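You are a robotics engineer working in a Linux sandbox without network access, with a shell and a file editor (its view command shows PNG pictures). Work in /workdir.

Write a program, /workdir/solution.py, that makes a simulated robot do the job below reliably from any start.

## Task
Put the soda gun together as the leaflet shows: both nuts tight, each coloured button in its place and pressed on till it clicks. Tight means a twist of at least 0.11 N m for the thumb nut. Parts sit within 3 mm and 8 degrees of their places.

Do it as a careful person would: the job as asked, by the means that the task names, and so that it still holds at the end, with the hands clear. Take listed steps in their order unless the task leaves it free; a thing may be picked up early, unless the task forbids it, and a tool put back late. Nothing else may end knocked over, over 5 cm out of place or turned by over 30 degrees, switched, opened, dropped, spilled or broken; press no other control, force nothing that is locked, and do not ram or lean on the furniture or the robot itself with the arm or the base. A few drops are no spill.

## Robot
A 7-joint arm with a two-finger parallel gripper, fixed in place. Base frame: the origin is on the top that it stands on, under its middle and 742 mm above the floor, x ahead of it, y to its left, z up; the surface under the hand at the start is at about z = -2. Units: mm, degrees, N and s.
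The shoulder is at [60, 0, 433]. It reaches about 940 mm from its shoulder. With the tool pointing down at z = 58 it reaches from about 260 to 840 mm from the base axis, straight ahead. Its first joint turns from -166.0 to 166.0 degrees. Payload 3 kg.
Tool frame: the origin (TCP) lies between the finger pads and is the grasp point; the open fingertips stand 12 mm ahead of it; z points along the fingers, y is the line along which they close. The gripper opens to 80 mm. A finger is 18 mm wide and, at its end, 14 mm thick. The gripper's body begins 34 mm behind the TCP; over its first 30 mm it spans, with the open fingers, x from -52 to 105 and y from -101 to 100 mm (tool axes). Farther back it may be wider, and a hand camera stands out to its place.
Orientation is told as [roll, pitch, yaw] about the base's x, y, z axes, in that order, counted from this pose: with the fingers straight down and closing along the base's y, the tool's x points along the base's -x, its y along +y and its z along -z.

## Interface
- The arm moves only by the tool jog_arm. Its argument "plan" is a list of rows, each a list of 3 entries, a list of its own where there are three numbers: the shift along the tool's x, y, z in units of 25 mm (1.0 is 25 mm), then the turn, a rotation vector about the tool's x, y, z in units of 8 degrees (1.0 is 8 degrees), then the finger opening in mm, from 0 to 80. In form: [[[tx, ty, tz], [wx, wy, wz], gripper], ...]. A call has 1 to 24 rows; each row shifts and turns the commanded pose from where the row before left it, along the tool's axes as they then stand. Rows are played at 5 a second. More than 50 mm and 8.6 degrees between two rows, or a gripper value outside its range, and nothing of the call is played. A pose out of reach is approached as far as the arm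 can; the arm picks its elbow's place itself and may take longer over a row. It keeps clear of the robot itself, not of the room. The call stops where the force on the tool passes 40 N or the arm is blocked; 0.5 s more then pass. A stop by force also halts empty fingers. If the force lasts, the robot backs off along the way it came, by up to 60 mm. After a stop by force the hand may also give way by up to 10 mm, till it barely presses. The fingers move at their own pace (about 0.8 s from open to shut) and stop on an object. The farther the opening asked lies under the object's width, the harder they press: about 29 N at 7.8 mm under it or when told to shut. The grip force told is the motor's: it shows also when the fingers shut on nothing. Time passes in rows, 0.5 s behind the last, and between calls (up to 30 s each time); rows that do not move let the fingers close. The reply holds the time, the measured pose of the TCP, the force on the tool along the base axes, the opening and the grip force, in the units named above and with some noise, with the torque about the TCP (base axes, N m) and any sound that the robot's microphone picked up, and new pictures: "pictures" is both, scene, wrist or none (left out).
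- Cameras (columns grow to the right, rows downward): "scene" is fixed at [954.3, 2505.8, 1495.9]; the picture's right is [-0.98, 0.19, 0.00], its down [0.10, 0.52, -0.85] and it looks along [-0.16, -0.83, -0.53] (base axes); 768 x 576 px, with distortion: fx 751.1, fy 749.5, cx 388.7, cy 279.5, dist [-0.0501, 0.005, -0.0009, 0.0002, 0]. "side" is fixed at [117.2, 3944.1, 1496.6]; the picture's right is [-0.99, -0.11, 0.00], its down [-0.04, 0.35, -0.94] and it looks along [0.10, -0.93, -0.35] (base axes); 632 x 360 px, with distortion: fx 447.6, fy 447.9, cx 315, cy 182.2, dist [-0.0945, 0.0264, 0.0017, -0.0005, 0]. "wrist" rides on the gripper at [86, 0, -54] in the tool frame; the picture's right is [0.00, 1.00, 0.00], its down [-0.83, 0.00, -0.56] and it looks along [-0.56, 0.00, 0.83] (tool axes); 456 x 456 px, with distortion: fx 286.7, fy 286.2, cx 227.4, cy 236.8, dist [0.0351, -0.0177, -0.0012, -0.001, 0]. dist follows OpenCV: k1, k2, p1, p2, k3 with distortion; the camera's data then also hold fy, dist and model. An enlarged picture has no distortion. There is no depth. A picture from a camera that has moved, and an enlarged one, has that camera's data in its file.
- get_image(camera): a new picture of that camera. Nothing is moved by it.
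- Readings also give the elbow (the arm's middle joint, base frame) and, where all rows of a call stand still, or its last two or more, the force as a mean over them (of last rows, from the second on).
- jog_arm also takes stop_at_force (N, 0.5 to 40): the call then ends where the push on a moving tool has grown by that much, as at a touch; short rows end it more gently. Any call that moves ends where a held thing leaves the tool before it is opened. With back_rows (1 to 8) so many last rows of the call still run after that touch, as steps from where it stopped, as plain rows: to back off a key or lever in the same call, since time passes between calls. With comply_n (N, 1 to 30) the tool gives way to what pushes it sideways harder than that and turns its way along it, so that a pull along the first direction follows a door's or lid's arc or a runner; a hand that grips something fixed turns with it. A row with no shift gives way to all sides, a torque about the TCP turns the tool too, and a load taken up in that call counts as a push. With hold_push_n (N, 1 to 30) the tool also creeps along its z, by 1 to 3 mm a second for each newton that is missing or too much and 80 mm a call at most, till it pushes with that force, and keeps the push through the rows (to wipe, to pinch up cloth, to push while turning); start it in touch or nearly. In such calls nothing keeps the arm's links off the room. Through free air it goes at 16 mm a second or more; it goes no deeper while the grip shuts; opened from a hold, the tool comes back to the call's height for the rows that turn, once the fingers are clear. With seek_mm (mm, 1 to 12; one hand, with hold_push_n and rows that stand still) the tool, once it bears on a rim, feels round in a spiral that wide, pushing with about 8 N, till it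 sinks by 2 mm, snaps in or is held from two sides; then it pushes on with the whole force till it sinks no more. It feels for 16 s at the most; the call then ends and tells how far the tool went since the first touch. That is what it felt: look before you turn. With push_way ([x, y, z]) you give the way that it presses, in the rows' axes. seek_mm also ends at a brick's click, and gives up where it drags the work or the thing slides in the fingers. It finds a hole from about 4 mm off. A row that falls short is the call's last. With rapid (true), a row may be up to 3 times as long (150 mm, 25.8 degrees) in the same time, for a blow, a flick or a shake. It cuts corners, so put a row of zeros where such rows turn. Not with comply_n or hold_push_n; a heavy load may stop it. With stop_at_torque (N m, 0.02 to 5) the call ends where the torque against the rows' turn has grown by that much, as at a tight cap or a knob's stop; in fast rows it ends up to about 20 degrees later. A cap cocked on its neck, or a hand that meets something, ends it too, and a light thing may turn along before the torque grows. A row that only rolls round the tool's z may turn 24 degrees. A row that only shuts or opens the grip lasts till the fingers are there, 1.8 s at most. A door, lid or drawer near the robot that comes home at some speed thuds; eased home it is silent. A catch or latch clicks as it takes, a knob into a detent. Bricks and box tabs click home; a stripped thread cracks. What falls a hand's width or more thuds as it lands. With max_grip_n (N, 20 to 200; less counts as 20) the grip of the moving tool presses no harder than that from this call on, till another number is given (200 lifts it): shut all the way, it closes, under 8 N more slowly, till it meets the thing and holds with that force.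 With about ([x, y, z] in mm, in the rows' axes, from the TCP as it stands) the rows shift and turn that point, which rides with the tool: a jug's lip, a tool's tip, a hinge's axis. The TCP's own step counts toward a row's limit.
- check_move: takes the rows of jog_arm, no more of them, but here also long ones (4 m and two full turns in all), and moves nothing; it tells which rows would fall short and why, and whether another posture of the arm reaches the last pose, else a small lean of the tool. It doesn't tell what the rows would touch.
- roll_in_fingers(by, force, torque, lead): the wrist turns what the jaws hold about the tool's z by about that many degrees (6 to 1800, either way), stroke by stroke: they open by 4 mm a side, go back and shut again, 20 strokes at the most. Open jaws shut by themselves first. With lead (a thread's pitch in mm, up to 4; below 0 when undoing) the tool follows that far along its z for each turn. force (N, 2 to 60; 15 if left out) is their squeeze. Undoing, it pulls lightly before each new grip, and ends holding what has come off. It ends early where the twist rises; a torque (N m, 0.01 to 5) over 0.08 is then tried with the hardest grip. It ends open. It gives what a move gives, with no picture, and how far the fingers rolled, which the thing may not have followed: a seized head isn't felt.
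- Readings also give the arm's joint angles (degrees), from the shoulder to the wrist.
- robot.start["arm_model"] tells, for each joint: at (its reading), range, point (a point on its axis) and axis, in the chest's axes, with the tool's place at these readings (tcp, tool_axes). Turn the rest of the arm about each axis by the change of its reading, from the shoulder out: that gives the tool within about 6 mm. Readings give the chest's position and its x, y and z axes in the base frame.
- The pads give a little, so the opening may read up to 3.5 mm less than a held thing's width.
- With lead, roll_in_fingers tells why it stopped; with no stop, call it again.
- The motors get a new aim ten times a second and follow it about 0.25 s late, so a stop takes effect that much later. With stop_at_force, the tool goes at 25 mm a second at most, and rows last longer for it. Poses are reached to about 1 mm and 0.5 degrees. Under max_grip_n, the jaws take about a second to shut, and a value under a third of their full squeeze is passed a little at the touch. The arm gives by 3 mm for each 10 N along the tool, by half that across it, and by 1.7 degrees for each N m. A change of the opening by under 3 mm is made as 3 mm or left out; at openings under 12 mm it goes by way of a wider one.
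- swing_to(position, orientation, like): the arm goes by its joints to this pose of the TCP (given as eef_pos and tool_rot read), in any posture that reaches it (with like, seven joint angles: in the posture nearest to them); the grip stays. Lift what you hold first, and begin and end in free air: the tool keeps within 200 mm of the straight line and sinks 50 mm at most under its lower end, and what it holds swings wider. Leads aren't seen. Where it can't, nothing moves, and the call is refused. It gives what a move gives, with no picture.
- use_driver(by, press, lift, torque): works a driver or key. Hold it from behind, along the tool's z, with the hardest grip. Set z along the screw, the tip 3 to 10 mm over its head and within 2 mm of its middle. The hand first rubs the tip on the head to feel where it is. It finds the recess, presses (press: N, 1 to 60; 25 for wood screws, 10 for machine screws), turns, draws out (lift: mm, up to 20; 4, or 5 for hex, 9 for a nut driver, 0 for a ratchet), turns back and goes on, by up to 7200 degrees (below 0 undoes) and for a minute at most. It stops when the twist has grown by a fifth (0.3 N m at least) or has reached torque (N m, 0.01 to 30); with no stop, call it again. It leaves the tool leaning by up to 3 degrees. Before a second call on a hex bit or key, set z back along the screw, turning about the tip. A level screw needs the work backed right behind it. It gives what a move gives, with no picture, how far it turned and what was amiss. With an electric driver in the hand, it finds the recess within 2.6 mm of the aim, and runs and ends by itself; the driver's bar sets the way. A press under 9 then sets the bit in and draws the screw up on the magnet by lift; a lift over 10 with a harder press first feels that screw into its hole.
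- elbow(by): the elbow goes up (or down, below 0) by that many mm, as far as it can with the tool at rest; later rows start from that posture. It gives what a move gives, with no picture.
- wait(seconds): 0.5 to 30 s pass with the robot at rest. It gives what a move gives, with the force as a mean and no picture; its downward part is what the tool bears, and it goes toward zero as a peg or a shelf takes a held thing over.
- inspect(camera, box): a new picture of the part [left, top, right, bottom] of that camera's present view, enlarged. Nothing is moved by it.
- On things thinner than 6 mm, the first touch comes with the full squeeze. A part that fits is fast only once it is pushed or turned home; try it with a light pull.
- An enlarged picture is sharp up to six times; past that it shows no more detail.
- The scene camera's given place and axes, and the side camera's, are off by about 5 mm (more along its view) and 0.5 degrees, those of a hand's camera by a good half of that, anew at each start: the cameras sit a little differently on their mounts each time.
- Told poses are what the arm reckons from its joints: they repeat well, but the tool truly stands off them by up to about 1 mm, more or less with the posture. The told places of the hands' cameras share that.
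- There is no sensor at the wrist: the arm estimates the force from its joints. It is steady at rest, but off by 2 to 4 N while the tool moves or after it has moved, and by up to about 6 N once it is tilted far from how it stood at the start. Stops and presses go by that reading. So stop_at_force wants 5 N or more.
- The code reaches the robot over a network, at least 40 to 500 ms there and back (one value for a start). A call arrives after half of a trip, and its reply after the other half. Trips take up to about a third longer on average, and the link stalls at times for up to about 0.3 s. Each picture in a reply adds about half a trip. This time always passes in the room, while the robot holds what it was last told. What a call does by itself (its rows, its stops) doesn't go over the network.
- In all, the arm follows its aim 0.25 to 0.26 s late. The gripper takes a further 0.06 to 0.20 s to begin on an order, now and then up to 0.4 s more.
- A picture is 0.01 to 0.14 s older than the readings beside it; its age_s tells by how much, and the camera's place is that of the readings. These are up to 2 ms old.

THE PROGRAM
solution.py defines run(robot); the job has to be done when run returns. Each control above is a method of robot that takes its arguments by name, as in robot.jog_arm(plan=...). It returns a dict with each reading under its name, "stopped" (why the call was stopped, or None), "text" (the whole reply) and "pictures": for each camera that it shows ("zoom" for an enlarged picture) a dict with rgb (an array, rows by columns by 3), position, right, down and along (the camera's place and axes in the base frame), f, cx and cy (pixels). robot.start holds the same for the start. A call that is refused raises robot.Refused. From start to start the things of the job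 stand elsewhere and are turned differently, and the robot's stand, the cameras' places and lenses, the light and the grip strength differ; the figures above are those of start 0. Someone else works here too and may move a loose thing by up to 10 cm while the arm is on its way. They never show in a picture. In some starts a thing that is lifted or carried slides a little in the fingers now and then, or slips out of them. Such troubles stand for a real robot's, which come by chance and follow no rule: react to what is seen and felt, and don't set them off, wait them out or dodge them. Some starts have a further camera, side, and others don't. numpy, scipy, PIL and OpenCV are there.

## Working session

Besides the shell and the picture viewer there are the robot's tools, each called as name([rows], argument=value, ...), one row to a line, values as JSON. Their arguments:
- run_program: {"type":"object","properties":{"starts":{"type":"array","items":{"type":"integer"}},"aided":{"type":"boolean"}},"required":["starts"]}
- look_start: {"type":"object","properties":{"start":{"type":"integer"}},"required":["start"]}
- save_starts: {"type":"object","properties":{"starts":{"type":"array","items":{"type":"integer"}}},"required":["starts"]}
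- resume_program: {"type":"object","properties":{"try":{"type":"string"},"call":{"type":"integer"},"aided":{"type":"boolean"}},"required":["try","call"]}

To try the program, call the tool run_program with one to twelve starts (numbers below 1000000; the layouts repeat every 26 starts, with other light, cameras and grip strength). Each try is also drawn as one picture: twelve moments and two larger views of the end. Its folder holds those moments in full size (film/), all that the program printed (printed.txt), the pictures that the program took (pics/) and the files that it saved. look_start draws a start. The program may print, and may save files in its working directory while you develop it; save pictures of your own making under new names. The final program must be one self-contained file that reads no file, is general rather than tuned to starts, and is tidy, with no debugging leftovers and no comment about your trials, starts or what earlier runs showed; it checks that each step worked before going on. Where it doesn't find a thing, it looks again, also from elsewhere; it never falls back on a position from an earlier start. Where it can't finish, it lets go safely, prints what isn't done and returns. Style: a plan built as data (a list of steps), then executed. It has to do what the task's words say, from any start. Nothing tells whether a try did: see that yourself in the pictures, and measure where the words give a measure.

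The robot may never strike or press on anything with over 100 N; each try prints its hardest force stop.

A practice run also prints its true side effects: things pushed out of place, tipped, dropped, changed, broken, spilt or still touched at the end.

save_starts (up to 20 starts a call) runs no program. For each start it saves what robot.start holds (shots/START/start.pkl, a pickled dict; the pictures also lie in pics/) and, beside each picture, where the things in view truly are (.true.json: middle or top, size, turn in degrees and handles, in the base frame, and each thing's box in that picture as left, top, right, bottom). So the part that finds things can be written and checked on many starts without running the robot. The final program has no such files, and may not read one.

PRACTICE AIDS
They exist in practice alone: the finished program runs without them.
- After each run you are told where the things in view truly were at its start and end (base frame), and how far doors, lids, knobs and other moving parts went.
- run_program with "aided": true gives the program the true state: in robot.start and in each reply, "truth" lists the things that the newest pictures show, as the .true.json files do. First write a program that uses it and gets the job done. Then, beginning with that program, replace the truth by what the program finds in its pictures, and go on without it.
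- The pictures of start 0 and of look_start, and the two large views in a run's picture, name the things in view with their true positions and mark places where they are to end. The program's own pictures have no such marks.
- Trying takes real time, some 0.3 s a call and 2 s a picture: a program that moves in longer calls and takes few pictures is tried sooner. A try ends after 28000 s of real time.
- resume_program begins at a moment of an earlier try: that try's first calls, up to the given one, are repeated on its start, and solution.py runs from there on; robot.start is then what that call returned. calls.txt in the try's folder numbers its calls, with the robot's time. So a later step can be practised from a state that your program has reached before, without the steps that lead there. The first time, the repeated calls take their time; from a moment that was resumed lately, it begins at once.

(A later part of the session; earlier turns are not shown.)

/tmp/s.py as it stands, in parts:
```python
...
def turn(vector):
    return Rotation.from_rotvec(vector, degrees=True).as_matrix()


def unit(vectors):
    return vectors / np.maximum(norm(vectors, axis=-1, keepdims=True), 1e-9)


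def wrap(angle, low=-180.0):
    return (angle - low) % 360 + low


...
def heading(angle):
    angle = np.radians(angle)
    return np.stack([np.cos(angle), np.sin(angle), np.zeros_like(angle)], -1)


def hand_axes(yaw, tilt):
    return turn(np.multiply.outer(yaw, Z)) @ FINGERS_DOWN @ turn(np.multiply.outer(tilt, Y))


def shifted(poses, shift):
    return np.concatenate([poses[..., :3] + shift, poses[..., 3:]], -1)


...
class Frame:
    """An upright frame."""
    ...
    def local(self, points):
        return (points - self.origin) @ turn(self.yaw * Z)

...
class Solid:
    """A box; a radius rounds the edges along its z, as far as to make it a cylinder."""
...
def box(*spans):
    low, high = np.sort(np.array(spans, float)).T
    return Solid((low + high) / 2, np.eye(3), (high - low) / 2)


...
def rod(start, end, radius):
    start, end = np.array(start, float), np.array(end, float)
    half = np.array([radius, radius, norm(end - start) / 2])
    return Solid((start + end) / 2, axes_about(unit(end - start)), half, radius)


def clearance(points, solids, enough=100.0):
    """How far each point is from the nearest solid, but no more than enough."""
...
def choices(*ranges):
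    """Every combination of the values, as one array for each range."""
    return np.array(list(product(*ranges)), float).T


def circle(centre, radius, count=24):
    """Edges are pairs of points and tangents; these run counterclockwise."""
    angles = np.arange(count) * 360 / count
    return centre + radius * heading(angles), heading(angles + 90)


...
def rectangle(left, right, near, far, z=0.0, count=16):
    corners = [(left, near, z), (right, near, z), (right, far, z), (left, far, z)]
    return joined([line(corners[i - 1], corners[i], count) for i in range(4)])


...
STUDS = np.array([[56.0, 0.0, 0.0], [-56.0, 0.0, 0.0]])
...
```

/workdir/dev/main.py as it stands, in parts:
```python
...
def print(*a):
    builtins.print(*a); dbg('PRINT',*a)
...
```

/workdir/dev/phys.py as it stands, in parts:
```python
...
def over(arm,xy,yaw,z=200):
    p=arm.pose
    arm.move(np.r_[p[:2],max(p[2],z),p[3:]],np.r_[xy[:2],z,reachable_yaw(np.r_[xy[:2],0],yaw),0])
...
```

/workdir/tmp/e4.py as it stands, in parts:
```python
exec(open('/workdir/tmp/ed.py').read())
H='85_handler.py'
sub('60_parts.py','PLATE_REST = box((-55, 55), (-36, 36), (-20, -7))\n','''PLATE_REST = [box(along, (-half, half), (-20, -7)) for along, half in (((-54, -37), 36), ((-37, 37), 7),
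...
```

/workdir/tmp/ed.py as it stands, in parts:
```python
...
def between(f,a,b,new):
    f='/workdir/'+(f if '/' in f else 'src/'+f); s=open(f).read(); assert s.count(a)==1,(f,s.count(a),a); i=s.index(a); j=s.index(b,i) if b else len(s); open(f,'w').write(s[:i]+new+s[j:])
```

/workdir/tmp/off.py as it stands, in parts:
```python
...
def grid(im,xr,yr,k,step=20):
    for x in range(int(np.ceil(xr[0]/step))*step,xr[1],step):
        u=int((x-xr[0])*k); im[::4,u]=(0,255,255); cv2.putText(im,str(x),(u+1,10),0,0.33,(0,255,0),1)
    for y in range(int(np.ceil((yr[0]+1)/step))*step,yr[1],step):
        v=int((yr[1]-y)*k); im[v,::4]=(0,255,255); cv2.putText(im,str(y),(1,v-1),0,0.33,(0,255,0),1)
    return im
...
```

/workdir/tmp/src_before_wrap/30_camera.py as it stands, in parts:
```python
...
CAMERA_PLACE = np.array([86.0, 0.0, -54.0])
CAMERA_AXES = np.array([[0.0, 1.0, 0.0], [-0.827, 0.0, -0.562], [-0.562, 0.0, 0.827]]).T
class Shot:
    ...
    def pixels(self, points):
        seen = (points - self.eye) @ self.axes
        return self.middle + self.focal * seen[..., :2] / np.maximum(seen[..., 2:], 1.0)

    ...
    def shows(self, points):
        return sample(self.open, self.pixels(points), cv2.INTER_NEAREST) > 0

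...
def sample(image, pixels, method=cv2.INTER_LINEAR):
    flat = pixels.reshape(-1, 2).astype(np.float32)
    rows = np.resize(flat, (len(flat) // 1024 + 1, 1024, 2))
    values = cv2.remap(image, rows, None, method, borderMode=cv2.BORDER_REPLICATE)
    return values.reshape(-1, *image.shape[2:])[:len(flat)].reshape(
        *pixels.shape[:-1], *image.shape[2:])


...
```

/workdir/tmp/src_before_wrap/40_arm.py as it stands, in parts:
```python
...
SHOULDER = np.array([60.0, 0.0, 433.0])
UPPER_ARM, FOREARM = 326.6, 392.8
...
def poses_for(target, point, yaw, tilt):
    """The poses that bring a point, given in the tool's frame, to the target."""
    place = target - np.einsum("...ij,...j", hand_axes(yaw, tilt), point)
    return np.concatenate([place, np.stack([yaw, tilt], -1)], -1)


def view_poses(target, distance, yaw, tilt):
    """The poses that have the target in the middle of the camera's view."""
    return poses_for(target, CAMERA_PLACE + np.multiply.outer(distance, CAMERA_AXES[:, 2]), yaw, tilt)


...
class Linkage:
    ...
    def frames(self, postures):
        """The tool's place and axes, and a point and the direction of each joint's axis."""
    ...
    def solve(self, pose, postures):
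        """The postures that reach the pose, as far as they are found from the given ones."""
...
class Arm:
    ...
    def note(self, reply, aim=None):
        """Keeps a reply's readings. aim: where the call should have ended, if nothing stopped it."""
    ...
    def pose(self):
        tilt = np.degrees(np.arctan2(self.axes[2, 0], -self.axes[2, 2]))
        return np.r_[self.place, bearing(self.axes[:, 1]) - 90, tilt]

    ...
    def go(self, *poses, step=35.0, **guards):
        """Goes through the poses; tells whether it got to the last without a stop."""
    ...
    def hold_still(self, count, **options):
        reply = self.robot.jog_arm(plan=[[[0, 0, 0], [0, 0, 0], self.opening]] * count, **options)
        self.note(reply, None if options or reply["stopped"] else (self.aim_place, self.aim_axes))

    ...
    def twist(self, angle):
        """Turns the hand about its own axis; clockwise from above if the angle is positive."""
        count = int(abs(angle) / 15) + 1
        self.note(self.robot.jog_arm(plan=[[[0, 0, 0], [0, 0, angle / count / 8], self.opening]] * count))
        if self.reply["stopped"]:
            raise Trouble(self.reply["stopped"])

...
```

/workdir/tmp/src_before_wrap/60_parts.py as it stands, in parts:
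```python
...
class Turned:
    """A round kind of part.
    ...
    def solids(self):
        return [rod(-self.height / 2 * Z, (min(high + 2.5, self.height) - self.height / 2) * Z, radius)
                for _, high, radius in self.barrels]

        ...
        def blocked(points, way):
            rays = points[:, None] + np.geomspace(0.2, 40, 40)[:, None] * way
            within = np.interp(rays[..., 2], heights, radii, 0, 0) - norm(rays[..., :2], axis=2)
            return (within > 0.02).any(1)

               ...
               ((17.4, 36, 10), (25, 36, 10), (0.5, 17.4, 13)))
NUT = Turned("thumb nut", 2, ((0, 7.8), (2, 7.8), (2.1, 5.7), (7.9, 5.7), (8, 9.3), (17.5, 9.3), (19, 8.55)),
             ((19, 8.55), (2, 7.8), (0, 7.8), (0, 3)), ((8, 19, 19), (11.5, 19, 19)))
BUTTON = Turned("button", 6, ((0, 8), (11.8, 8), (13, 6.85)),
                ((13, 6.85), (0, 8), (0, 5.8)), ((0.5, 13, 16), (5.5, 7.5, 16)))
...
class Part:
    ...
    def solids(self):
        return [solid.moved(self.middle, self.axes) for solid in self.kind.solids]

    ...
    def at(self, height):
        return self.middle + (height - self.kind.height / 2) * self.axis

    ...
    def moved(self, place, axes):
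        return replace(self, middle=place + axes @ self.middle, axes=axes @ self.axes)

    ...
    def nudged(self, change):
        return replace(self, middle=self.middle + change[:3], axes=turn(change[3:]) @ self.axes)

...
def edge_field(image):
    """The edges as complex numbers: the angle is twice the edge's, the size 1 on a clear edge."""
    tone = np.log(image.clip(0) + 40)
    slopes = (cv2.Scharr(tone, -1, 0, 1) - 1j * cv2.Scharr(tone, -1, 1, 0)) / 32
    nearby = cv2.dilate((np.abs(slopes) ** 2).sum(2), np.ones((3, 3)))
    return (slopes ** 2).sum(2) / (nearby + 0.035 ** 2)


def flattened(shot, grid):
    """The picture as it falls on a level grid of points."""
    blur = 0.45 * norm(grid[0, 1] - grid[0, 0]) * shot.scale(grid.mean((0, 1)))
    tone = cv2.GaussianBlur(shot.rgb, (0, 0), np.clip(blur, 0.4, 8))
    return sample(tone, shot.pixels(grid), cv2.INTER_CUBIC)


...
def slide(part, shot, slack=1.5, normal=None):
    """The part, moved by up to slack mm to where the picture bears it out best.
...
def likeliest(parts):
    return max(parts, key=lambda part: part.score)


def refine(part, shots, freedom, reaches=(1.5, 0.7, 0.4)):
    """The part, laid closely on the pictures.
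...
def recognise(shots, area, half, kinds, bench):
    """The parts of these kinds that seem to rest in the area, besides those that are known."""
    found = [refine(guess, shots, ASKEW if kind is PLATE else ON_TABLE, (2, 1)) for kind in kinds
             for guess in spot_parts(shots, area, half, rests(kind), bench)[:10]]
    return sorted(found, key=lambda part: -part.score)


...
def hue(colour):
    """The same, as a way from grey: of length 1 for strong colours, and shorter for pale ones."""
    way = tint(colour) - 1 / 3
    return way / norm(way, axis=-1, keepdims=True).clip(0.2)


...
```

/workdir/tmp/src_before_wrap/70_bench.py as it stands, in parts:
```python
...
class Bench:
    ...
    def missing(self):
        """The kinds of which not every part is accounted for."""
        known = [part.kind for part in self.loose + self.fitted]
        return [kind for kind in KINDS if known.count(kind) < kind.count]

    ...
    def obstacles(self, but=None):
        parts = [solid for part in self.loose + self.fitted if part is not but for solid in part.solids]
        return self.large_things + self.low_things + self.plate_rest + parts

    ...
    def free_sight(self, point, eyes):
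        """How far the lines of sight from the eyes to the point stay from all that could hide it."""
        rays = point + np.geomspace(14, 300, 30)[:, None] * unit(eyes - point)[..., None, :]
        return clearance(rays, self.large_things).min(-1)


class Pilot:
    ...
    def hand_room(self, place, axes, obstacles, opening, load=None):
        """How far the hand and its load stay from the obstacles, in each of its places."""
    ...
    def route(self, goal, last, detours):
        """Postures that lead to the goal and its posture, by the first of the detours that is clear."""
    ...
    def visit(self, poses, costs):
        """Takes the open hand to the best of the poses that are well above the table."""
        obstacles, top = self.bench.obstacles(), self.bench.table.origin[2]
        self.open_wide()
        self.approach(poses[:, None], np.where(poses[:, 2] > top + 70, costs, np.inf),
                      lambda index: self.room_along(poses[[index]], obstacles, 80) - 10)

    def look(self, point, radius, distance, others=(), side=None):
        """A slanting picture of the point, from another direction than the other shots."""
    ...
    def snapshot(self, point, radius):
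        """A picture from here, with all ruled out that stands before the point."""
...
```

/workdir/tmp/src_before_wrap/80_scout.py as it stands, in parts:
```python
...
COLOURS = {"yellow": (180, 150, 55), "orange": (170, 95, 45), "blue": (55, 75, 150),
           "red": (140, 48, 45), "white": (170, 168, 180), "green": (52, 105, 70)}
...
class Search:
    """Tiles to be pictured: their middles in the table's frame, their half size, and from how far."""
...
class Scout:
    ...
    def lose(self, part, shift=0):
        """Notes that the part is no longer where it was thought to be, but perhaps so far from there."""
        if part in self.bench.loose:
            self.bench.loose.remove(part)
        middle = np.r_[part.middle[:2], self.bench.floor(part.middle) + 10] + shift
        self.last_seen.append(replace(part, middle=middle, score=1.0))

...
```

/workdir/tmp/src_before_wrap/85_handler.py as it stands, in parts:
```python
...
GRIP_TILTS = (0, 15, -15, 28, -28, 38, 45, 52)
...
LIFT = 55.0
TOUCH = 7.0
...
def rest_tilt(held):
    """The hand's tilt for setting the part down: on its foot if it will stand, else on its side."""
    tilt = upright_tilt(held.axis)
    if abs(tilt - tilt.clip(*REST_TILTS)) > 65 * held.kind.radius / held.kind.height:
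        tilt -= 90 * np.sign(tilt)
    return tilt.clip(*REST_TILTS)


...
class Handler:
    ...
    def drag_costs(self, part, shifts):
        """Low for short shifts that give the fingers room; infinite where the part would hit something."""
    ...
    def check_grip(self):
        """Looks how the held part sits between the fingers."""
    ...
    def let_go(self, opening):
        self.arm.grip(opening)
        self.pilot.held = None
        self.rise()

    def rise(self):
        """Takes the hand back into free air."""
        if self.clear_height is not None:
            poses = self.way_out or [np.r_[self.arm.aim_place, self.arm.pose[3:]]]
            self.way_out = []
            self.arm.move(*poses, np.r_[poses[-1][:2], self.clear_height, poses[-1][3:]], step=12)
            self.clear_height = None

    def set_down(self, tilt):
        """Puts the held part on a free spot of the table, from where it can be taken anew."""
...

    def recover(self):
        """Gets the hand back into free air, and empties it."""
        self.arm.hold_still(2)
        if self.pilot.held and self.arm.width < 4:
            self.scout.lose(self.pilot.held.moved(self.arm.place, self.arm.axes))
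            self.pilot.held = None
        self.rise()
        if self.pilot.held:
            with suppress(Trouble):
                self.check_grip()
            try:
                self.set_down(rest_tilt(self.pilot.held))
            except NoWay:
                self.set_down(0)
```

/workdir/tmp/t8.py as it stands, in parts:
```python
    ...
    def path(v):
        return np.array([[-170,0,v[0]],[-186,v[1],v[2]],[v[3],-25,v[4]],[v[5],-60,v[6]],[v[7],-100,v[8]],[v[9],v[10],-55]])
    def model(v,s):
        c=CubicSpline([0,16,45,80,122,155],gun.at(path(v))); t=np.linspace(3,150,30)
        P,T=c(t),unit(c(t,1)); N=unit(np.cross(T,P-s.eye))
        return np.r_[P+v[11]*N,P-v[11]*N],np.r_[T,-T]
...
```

```bash
cd /workdir && cat > tmp/wrap.txt <<'E'
@30_camera.py 88-89
        return np.concatenate(
            [((shot.pixels(model(trial, shot)[0]) - place) * normal).sum(1) / scale
             for shot, (place, normal, scale) in zip(shots, targets)])
@40_arm.py 28
    in_view = CAMERA_PLACE + np.multiply.outer(distance, CAMERA_AXES[:, 2])
    return poses_for(target, in_view, yaw, tilt)
@40_arm.py 46
    cosine = (span ** 2 + FOREARM ** 2 - UPPER_ARM ** 2) / (2 * span * FOREARM)
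    fold = np.arccos(cosine.clip(-1, 1))
@40_arm.py 68
        turns = (postures - model["at"]).T
        for angles, point, axis in zip(turns, model["point"], unit(model["axis"])):
@40_arm.py 97
        seeds = [[way - elbow, 30, elbow, 125, wrist, 30,
                  wrap(way - pose[3] - wrist, self.low[6] - 15)]
@40_arm.py 119
        """Keeps a reply's readings. aim: where the call was to end, if nothing stopped it."""
@40_arm.py 140
            change = end - start
            count = int(max(norm(change[:3]) / step, norm(change[3:]) / swing)) + 1
@40_arm.py 175
        """Goes to these joint angles in nearly straight legs; tells whether the robot would."""
@40_arm.py 187
        reply = self.robot.swing_to(position=place.tolist(), orientation=angles.tolist(),
                                    like=joints.tolist())
@40_arm.py 203
        row = [[0, 0, 0], [0, 0, angle / count / 8], self.opening]
        self.note(self.robot.jog_arm(plan=[row] * count))
@40_arm.py 221
            middle = [self.lens["cx"], self.lens["cy"]] + scale * seen[:2]
            middle = middle.clip(half, size - half)
@60_parts.py 27-28
        spans = zip(self.profile, self.profile[1:])
        return [(low, high, radius) for (low, radius), (high, _) in spans if high - low > 4]
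@60_parts.py 32
        foot = -self.height / 2 * Z
        return [rod(foot, foot + min(high + 2.5, self.height) * Z, radius)
@60_parts.py 70
                   *(circle(stud + 3 * Z, 3.3, 8) for stud in STUDS),
                   rectangle(-68, 68, -26, 26, 3, 8)])
@60_parts.py 79
NUT = Turned("thumb nut", 2,
             ((0, 7.8), (2, 7.8), (2.1, 5.7), (7.9, 5.7), (8, 9.3), (17.5, 9.3), (19, 8.55)),
@60_parts.py 84-85
PLATE_REST = [box(along, (-half, half), (-20, -7))
              for along, half in (((-54, -37), 36), ((-37, 37), 7), ((37, 54), 36))]
@60_parts.py 137
        """The edges that show from the eye; like: a nearby pose that decides which those are."""
@60_parts.py 192
    views = [(area.local(shot.eye), edge_field(flattened(shot, grid)), shot.shows(grid))
             for shot in shots]
@60_parts.py 222
                place = area.at([xs[column + x], ys[row + y], rise])
                found.append(shape.moved(place, turn(area.yaw * Z)))
@60_parts.py 237-238
    tone = cv2.GaussianBlur(shot.rgb, (0, 0), max(0.45 * step, 0.5))
    field = edge_field(sample(tone, grid, cv2.INTER_CUBIC))
    windows = sliding_window_view(field, (2 * reach + 1,) * 2)
    around = windows[cells[:, 1] - reach, cells[:, 0] - reach]
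@60_parts.py 262
    total = sum(slide(part, shot).score for shot in shots)
    return replace(part, score=total / max(sum(weights), 1))
@60_parts.py 295
    """Solids round the leaflet and what is kept beside it, from where wood meets paper."""
@60_parts.py 299
    colours = sum(flattened(shot, grid).clip(1) * (seen[..., None] + 1e-3)
                  for shot, seen in zip(shots, shown))
@60_parts.py 304
        slope = np.round(xs * np.tan(np.radians(angle)) / 1.5).astype(int)
        rows = np.arange(len(ys))[:, None] + slope
@60_parts.py 316
    return foot.solids([sheet, box(ends, (-230, -100), (0, 305)),
                        box((last, 700), (-230, -50), (0, 120))])
@60_parts.py 320
    """The valve stand, a broad blue patch, as a list of one solid, or of none."""
@60_parts.py 328
        disc = cv2.getStructuringElement(cv2.MORPH_ELLIPSE, (size, size))
        patches = cv2.morphologyEx(patches, change, disc)
@60_parts.py 330
    return [Solid(grid[round(y), round(x)] - 7 * Z, turn((table.yaw + angle) * Z),
                  np.array([*size, 5]) + 2)
@70_bench.py 5-6
DETOURS = ((0, 0, 999, 1), (120, 0, 999, 1), (160, 330, 740, 1), (200, 380, 680, 1),
           (230, 400, 640, 0), (400, 430, 620, 0))
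@70_bench.py 51
        parts = [solid for part in self.loose + self.fitted if part is not but
                 for solid in part.solids]
@70_bench.py 59
        """How far the lines from the eyes to the point stay from all that could hide it."""
@70_bench.py 91
        """The least of that along straight lines through poses; the last is checked first."""
@70_bench.py 93
            return self.hand_room(poses[:, :3], hand_axes(*poses[:, 3:].T), *conditions).min()
@70_bench.py 101-103
        pointing, wrist, elbow = axes[..., 2], pivots[:, 5], pivots[:, 3]
        links = np.concatenate([np.linspace(place - 137 * pointing, place - 247 * pointing, 4),
                                np.linspace(wrist, elbow, 6),
                                [wrist + 45 * hinges[:, 5], wrist - 45 * hinges[:, 5]]])
@70_bench.py 120
        """Postures that lead to the goal and its posture, by the first detour that is clear."""
@70_bench.py 125
            place, axes, _, _ = arm.linkage.frames(postures)
            hand = self.hand_room(place, axes, obstacles, arm.width, self.held)
@70_bench.py 130
        scant = ample - np.abs(ample) / 2
        for needed, (height, near, far, lean) in product((ample, scant), detours):
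@70_bench.py 133
            radii = norm(offsets, axis=1, keepdims=True).clip(near, far)
            over[:, :2] = SHOULDER[:2] + radii * unit(offsets)
@70_bench.py 135-136
            stops = [stop for pose, end in zip(over, ends)
                     for stop in arm.linkage.solve(pose, end[None]) if np.abs(stop - end).max() > 1]
@70_bench.py 161
            detours = DETOURS[refusals % len(DETOURS):]
            stops = [] if posture is None else self.route(path[0], posture, detours)
@70_bench.py 178
        farther, yaws, tilts = choices((0, 60, 130, 230), range(0, 360, 15), range(-20, 31, 10))
@70_bench.py 182
        hidden = (18 - self.bench.free_sight(point, eyes)).clip(0)
        costs = farther / 100 + np.abs(tilts) / 15 + hidden / 2
@80_scout.py 9
    """Tiles to picture: their middles in the table's frame, their half size, and from how far."""
@80_scout.py 17
BY_THE_GUN = Search([(x * side - 60, 45 * side, 0) for side in (1, -1) for x in (-110, 0, 110)],
                    (60, 50), 230)
@80_scout.py 53
        pilot.visit(view_poses(gun.origin, distances, way + yaws, tilts),
                    [0.1, 0.3, 0.4] @ np.abs(changes))
@80_scout.py 85-89
                excess = norm(offset) - np.clip(norm(offset), 200, 830)
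                aim, radius = point + 10 * Z - excess * unit(offset), max(search.half) + 30
                with suppress(NoWay):
                    shots.append(self.pilot.look(aim, radius, search.distance, shots, way * side))
        return [part for point, shots in tiles if shots
                for part in recognise(shots, Frame(point, table.yaw), search.half,
                                      self.bench.missing(), self.bench)]
@80_scout.py 92
        """Looks closely from two sides, or three in doubt; notes and tells if a part is there."""
@80_scout.py 96
            radius = guess.kind.radius
            shots.append(self.pilot.look(guess.middle, 38 + radius, 165 + radius, shots))
@80_scout.py 122
        """Searches for the missing parts: where they were, round there, then everywhere."""
@80_scout.py 125
        places = [self.bench.table.local(part.middle) * [1, 1, 0] for part in lost]
        nearby = Search(places, (130, 130), 380)
@80_scout.py 131
        """Notes that the part is not where it was thought to be, but perhaps shifted from there."""
@80_scout.py 143-145
        hues = hue([part.colour for part in buttons])
        gaps = norm(hues[:, None] - hue(list(COLOURS.values())), axis=2)
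        wanted = list(COLOURS).index(colour)
        return [buttons[index] for index, match in zip(*linear_sum_assignment(gaps ** 2))
                if match == wanted and gaps[index, match] < 0.65 and index < len(parts)]
@85_handler.py 5
# Ways out of a grip: first backward and upward by these, then straight up.
WAYS_OUT = np.array([(0, 25), (22, 22), (35, 4)])
@85_handler.py 7-8
LEAN_COSTS = ((-180, 60), (-128, 36), (-48, 30), (-38, 6), (-28, 0), (55, 0), (75, 8), (85, 30),
              (152, 30), (180, 60))
@85_handler.py 39-40
        range(len(kind.holds)), range(len(headings)), range(len(WAYS_OUT)),
        GRIP_TILTS, asides, (18, 7)).astype(int)
@85_handler.py 45
        sideways = heading(yaws + 90)
        tips[:, 2] -= aside * (forward @ part.axis) + width / 2 * np.abs(sideways @ part.axis)
@85_handler.py 53-55
    near = shifted(poses, back + np.outer(upward, Z))
    paths = np.stack([shifted(poses, back + LIFT * Z), near, poses], 1)
    costs = (3 * hold + np.abs(tilts) / 8 + np.abs(aside) / 2 + 1.5 * way + 1.5 * (margin < 10)
             + 3 * skews + 3 * (kind is BUTTON) * (tilts != 0)
@85_handler.py 115
        """Low for short shifts that give the fingers room; infinite where the way is blocked."""
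@85_handler.py 121
            rooms = self.pilot.hand_room(poses[:, :3] + shift, hand_axes(*poses[:, 3:].T),
                                         obstacles, openings[0])
@85_handler.py 127
        """Draws a part that cannot be gripped toward open ground, with shut fingers on its top."""
@85_handler.py 133
        costs = self.drag_costs(part, shifts)[which] + np.hypot(aside, beside) / 4
        shifts = shifts[which]
@85_handler.py 169
            slid = slide(part.nudged(np.r_[still, lean * closing]), shot, 12)
            slid = refine(slid, [shot], freedom, (0.7, 0.4))
@85_handler.py 185
        """Lowers the held part: quickly till free mm above the target, then feeling its way."""
@85_handler.py 217-218
        height = max(lowest, abs(up @ held.axis) * held.kind.height / 2
                     + norm(np.cross(up, held.axis)) * held.kind.radius)
@85_handler.py 223-224
        cramped = 170 - clearance(spots + 70 * Z, self.bench.large_things, 170)
        awkward = np.abs(norm((spots - SHOULDER)[:, :2], axis=1) - 480)
        costs = (70 - free).clip(0) / 8 + cramped / 12 + np.hypot(xs, ys) / 150 + awkward / 70
@90_fitter.py 12-13
    entry: where it first meets the gun.
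    release: down to where the fingers take it.
    caught: below which it is surely in or on its seat.
    rest: the most that is left once it is let go.
@90_fitter.py 35
    """The actions that the plan is made of. Each raises Trouble unless it is seen to work."""
@90_fitter.py 62
            shots.append(self.pilot.look(top, radius, 170, shots) if shots
                         else self.pilot.snapshot(top, radius))
@90_fitter.py 64
            seen = likeliest(slide(part.moved(lift * Z, np.eye(3)), shots[-1], 2, toward)
                             for lift in (0, 3, 6))
@90_fitter.py 72
        parts.sort(key=lambda one: -clearance(one.middle + 15 * Z, self.bench.obstacles(but=one)))
@90_fitter.py 142
        """Turns the nut on with the hardest grip till the fingers slip, then tries its twist."""
E
python3 - <<'E'
import collections,sys
E=collections.defaultdict(list)
for blk in ('\n'+open('tmp/wrap.txt').read()).split('\n@')[1:]:
    h,body=blk.split('\n',1); f,r=h.split(); a,*b=map(int,r.split('-')); E[f].append((a,b[0] if b else a,body.rstrip('\n').split('\n')))
for f,es in E.items():
    L=open('tmp/src_before_wrap/'+f).read().split('\n')
    for a,b,body in sorted(es,reverse=True): L[a-1:b]=body
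    open('src/'+f,'w').write('\n'.join(L))
sys.path.insert(0,'tmp')
from ed import *
f='85_handler.py'
between(f,"""    def recover(self):""",None,'''    def put_back(self):
        """Lowers the held part on to whatever is below it, and lets it go there."""
        arm = self.arm
        self.clear_height = arm.place[2]
        arm.go(shifted(arm.pose, (self.bench.table.origin - arm.place) * Z), step=2,
               stop_at_force=TOUCH)
        self.scout.lose(self.pilot.held.moved(arm.place, arm.axes))
        self.let_go(arm.width + 10)

    def recover(self):
        """Gets the hand back into free air, and empties it."""
        self.arm.hold_still(2)
        if self.pilot.held and self.arm.width < 4:
            self.scout.lose(self.pilot.held.moved(self.arm.place, self.arm.axes))
            self.pilot.held = None
        self.rise()
        if self.pilot.held:
            with suppress(Trouble):
                self.check_grip()
            for tilt in (rest_tilt(self.pilot.held), 0):
                with suppress(NoWay):
                    self.set_down(tilt)
                    return
            self.put_back()


''')
E
awk 'length>100{print FILENAME":"FNR":"$0}' src/*.py; cat src/*.py > /tmp/s.py; python3 - <<'E'
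import ast,collections,builtins
t=ast.parse(open('/tmp/s.py').read())
loads=collections.Counter(); defs=[]
for n in ast.walk(t):
    if isinstance(n,ast.Name):
        if isinstance(n.ctx,ast.Load): loads[n.id]+=1
        else: defs.append(n.id)
    elif isinstance(n,ast.Attribute):
        if isinstance(n.ctx,ast.Load): loads[n.attr]+=1
        else: defs.append(n.attr)
    elif isinstance(n,(ast.FunctionDef,ast.ClassDef)): defs.append(n.name)
    elif isinstance(n,ast.arg): defs.append(n.arg)
    elif isinstance(n,ast.alias): defs.append(n.asname or n.name)
    elif isinstance(n,ast.ExceptHandler) and n.name: defs.append(n.name)
print('unused',{d for d in defs if not loads[d]})
print('undefined',{n.id for n in ast.walk(t) if isinstance(n,ast.Name) and n.id not in defs and not hasattr(builtins,n.id)})
for fn in ast.walk(t):
    if isinstance(fn,ast.FunctionDef):
        st={n.id for n in ast.walk(fn) if isinstance(n,ast.Name) and isinstance(n.ctx,ast.Store)}|{a.arg for a in fn.args.args}
        ld={n.id for n in ast.walk(fn) if isinstance(n,ast.Name) and isinstance(n.ctx,ast.Load)}
        if st-ld-{'_','self'}: print(fn.name,st-ld-{'_','self'})
E
wc /tmp/s.py
```

```text
unused {'run', '_', '__init__'}
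undefined set()
edges {'view'}
 1796  9782 82822 /tmp/s.py
```

```bash
cd /workdir && (timeout 400 python3 tmp/g1.py 0 > tmp/o0.txt 2>&1 &) ; timeout 400 python3 tmp/g3.py 2>&1 | cut -c1-150 | tail -22; cut -c1-150 tmp/o0.txt; cat src/*.py > solution.py
```

```text
   lower [ 40. 200.   8.] (-28.0, 10, 10.391480786135409)
   drag [-8. 29.  0.] 0s grip [-197.4  109.3   16.5] [ 0. 52.] cost 16 op 34 room 4.3 held [-4.3  0.   8.3] [-0.62 -0.   -0.79] lean -38 rest -28 0s
   lower [ 40. 200.  11.] (-28.0, 10, 10.0)
90 grip [-192.4   85.5   16.8] [225. -28.] cost 12 op 34 room 3.1 held [-2.8  0.  11.5] [ 0.88 -0.   -0.47] lean 62 rest 52 0s
   lower [ 40. 200.   8.] (52.0, 10, 11.13035318047731)
   drag [ 8. 14.  0.] 0s grip [-184.4   94.4   16.8] [225. -28.] cost 9 op 34 room 6.5 held [1.6 0.  9.2] [ 0.88 -0.   -0.47] lean 62 rest 52 0s
   lower [ 40. 200.  12.] (52.0, 10, 10.000000000000002)
135 grip [-194.    79.2   15.9] [270. -15.] cost 13 op 34 room 5.5 held [-0.1  0.   8.2] [ 0.97 -0.   -0.26] lean 75 rest 52 0s
   lower [ 40. 200.  11.] (52.0, 10, 9.999999999999998)
   drag [15.  4.  0.] 0s grip [-178.6   83.4   15.9] [270. -15.] cost 13 op 34 room 7.1 held [-0.1  0.   8.2] [ 0.97 -0.   -0.26] lean 75 rest 52 0s
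   lower [ 40. 200.  11.] (52.0, 10, 9.999999999999998)
0 30 grip [ 0.6 36.8 21. ] [40. 38.] cost 12 op 34 room 3.0 held [-1.7  0.  13.3] [ 0.62  0.   -0.79] lean 38 rest 38 25s
   lower [ 40. 200.   7.] (38.0, 10, 11.500000000000012)
   drag NOWAY 13s
-90 10 NOWAY 30s
   drag NOWAY 10s
-140 -30 grip [-140.5  -35.8   24.9] [ 40. -15.] cost 10 op 34 room 1.5 held [-1.6  0.  16.4] [-0.26  0.   -0.97] lean -15 rest -15 21s
   lower [ 40. 200.   6.] (-15.000000000000002, 10, 16.50000000000001)
   drag NOWAY 15s
80 -28 grip [ 81.7 -34.2  20.8] [ 60. -28.] cost 10 op 34 room 3.0 held [-0.3  0.  13. ] [-0.47  0.   -0.88] lean -28 rest -28 18s
   lower [ 40. 200.   6.] (-28.0, 10, 11.500000000000004)
   drag NOWAY 21s
0 15 6s v(132,84)r660 t0 c0 o28 rm3.7 q0,0 | b(-430,-74)r236 t28 c6 o34 rm28.0 q-2,-2
3 15 20s v(132,-7)r245 t0 c0 o28 rm7.8 q0,136 | v(56,45)r273 t-15 c2 o28 rm6.2 q10,122 | v(68,-36)r311 t15 c4 o28 rm6.2 q-27,8 H
5 15 7s b(-290,-26)r222 t15 c6 o34 rm11.6 q-5,14 | b(-140,-79)r367 t0 c3 o34 rm3.2 q0,0
7 15 16s P(158,-130)r693 t15 c24 o70 rm1.2 q-5,-4 | t(-221,-45)r333 t-28 c5 o37 rm7.6 q2,140
9 15 6s b(-379,94)r200 t38 c8 o34 rm21.3 q-1,-1 | b(-227,-61)r418 t0 c6 o34 rm3.9 q0,0
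11 15 7s P(131,-181)r633 t0 c0 o70 rm2.1 q0,0 | t(-223,15)r230 t0 c0 o37 rm7.5 q-5,138 | b(-177,175)r223 t38 c8 o34 rm23.2 q3,3 | b(-308,29)r161 t45 c
13 15 12s b(-165,-82)r404 t38 c12 o23 rm6.5 q-1,57
15 15 6s vL(126,-14)r632 t-15 c10 o28 rm8.3 q-1,-1 | b(-395,51)r142 t45 c9 o34 rm14.5 q0,0 | b(-108,-74)r442 t38 c8 o34 rm11.0 q3,16
18 15 5s t(-265,114)r169 t45 c6 o37 rm22.2 q-1,-2 | b(-149,198)r256 t28 c6 o34 rm19.5 q2,2 | b(-246,-1)r264 t0 c0 o34 rm15.7 q0,-136
20 15 4s 
22 15 5s b(-275,135)r192 t45 c9 o34 rm13.1 q3,2 | b(-279,183)r167 t45 c9 o34 rm13.1 q0,0
24 15 7s P(122,-107)r448 t-15 c13 o70 rm5.2 q-13,11 | b(-235,-22)r681 t0 c0 o34 rm3.1 q0,0
```

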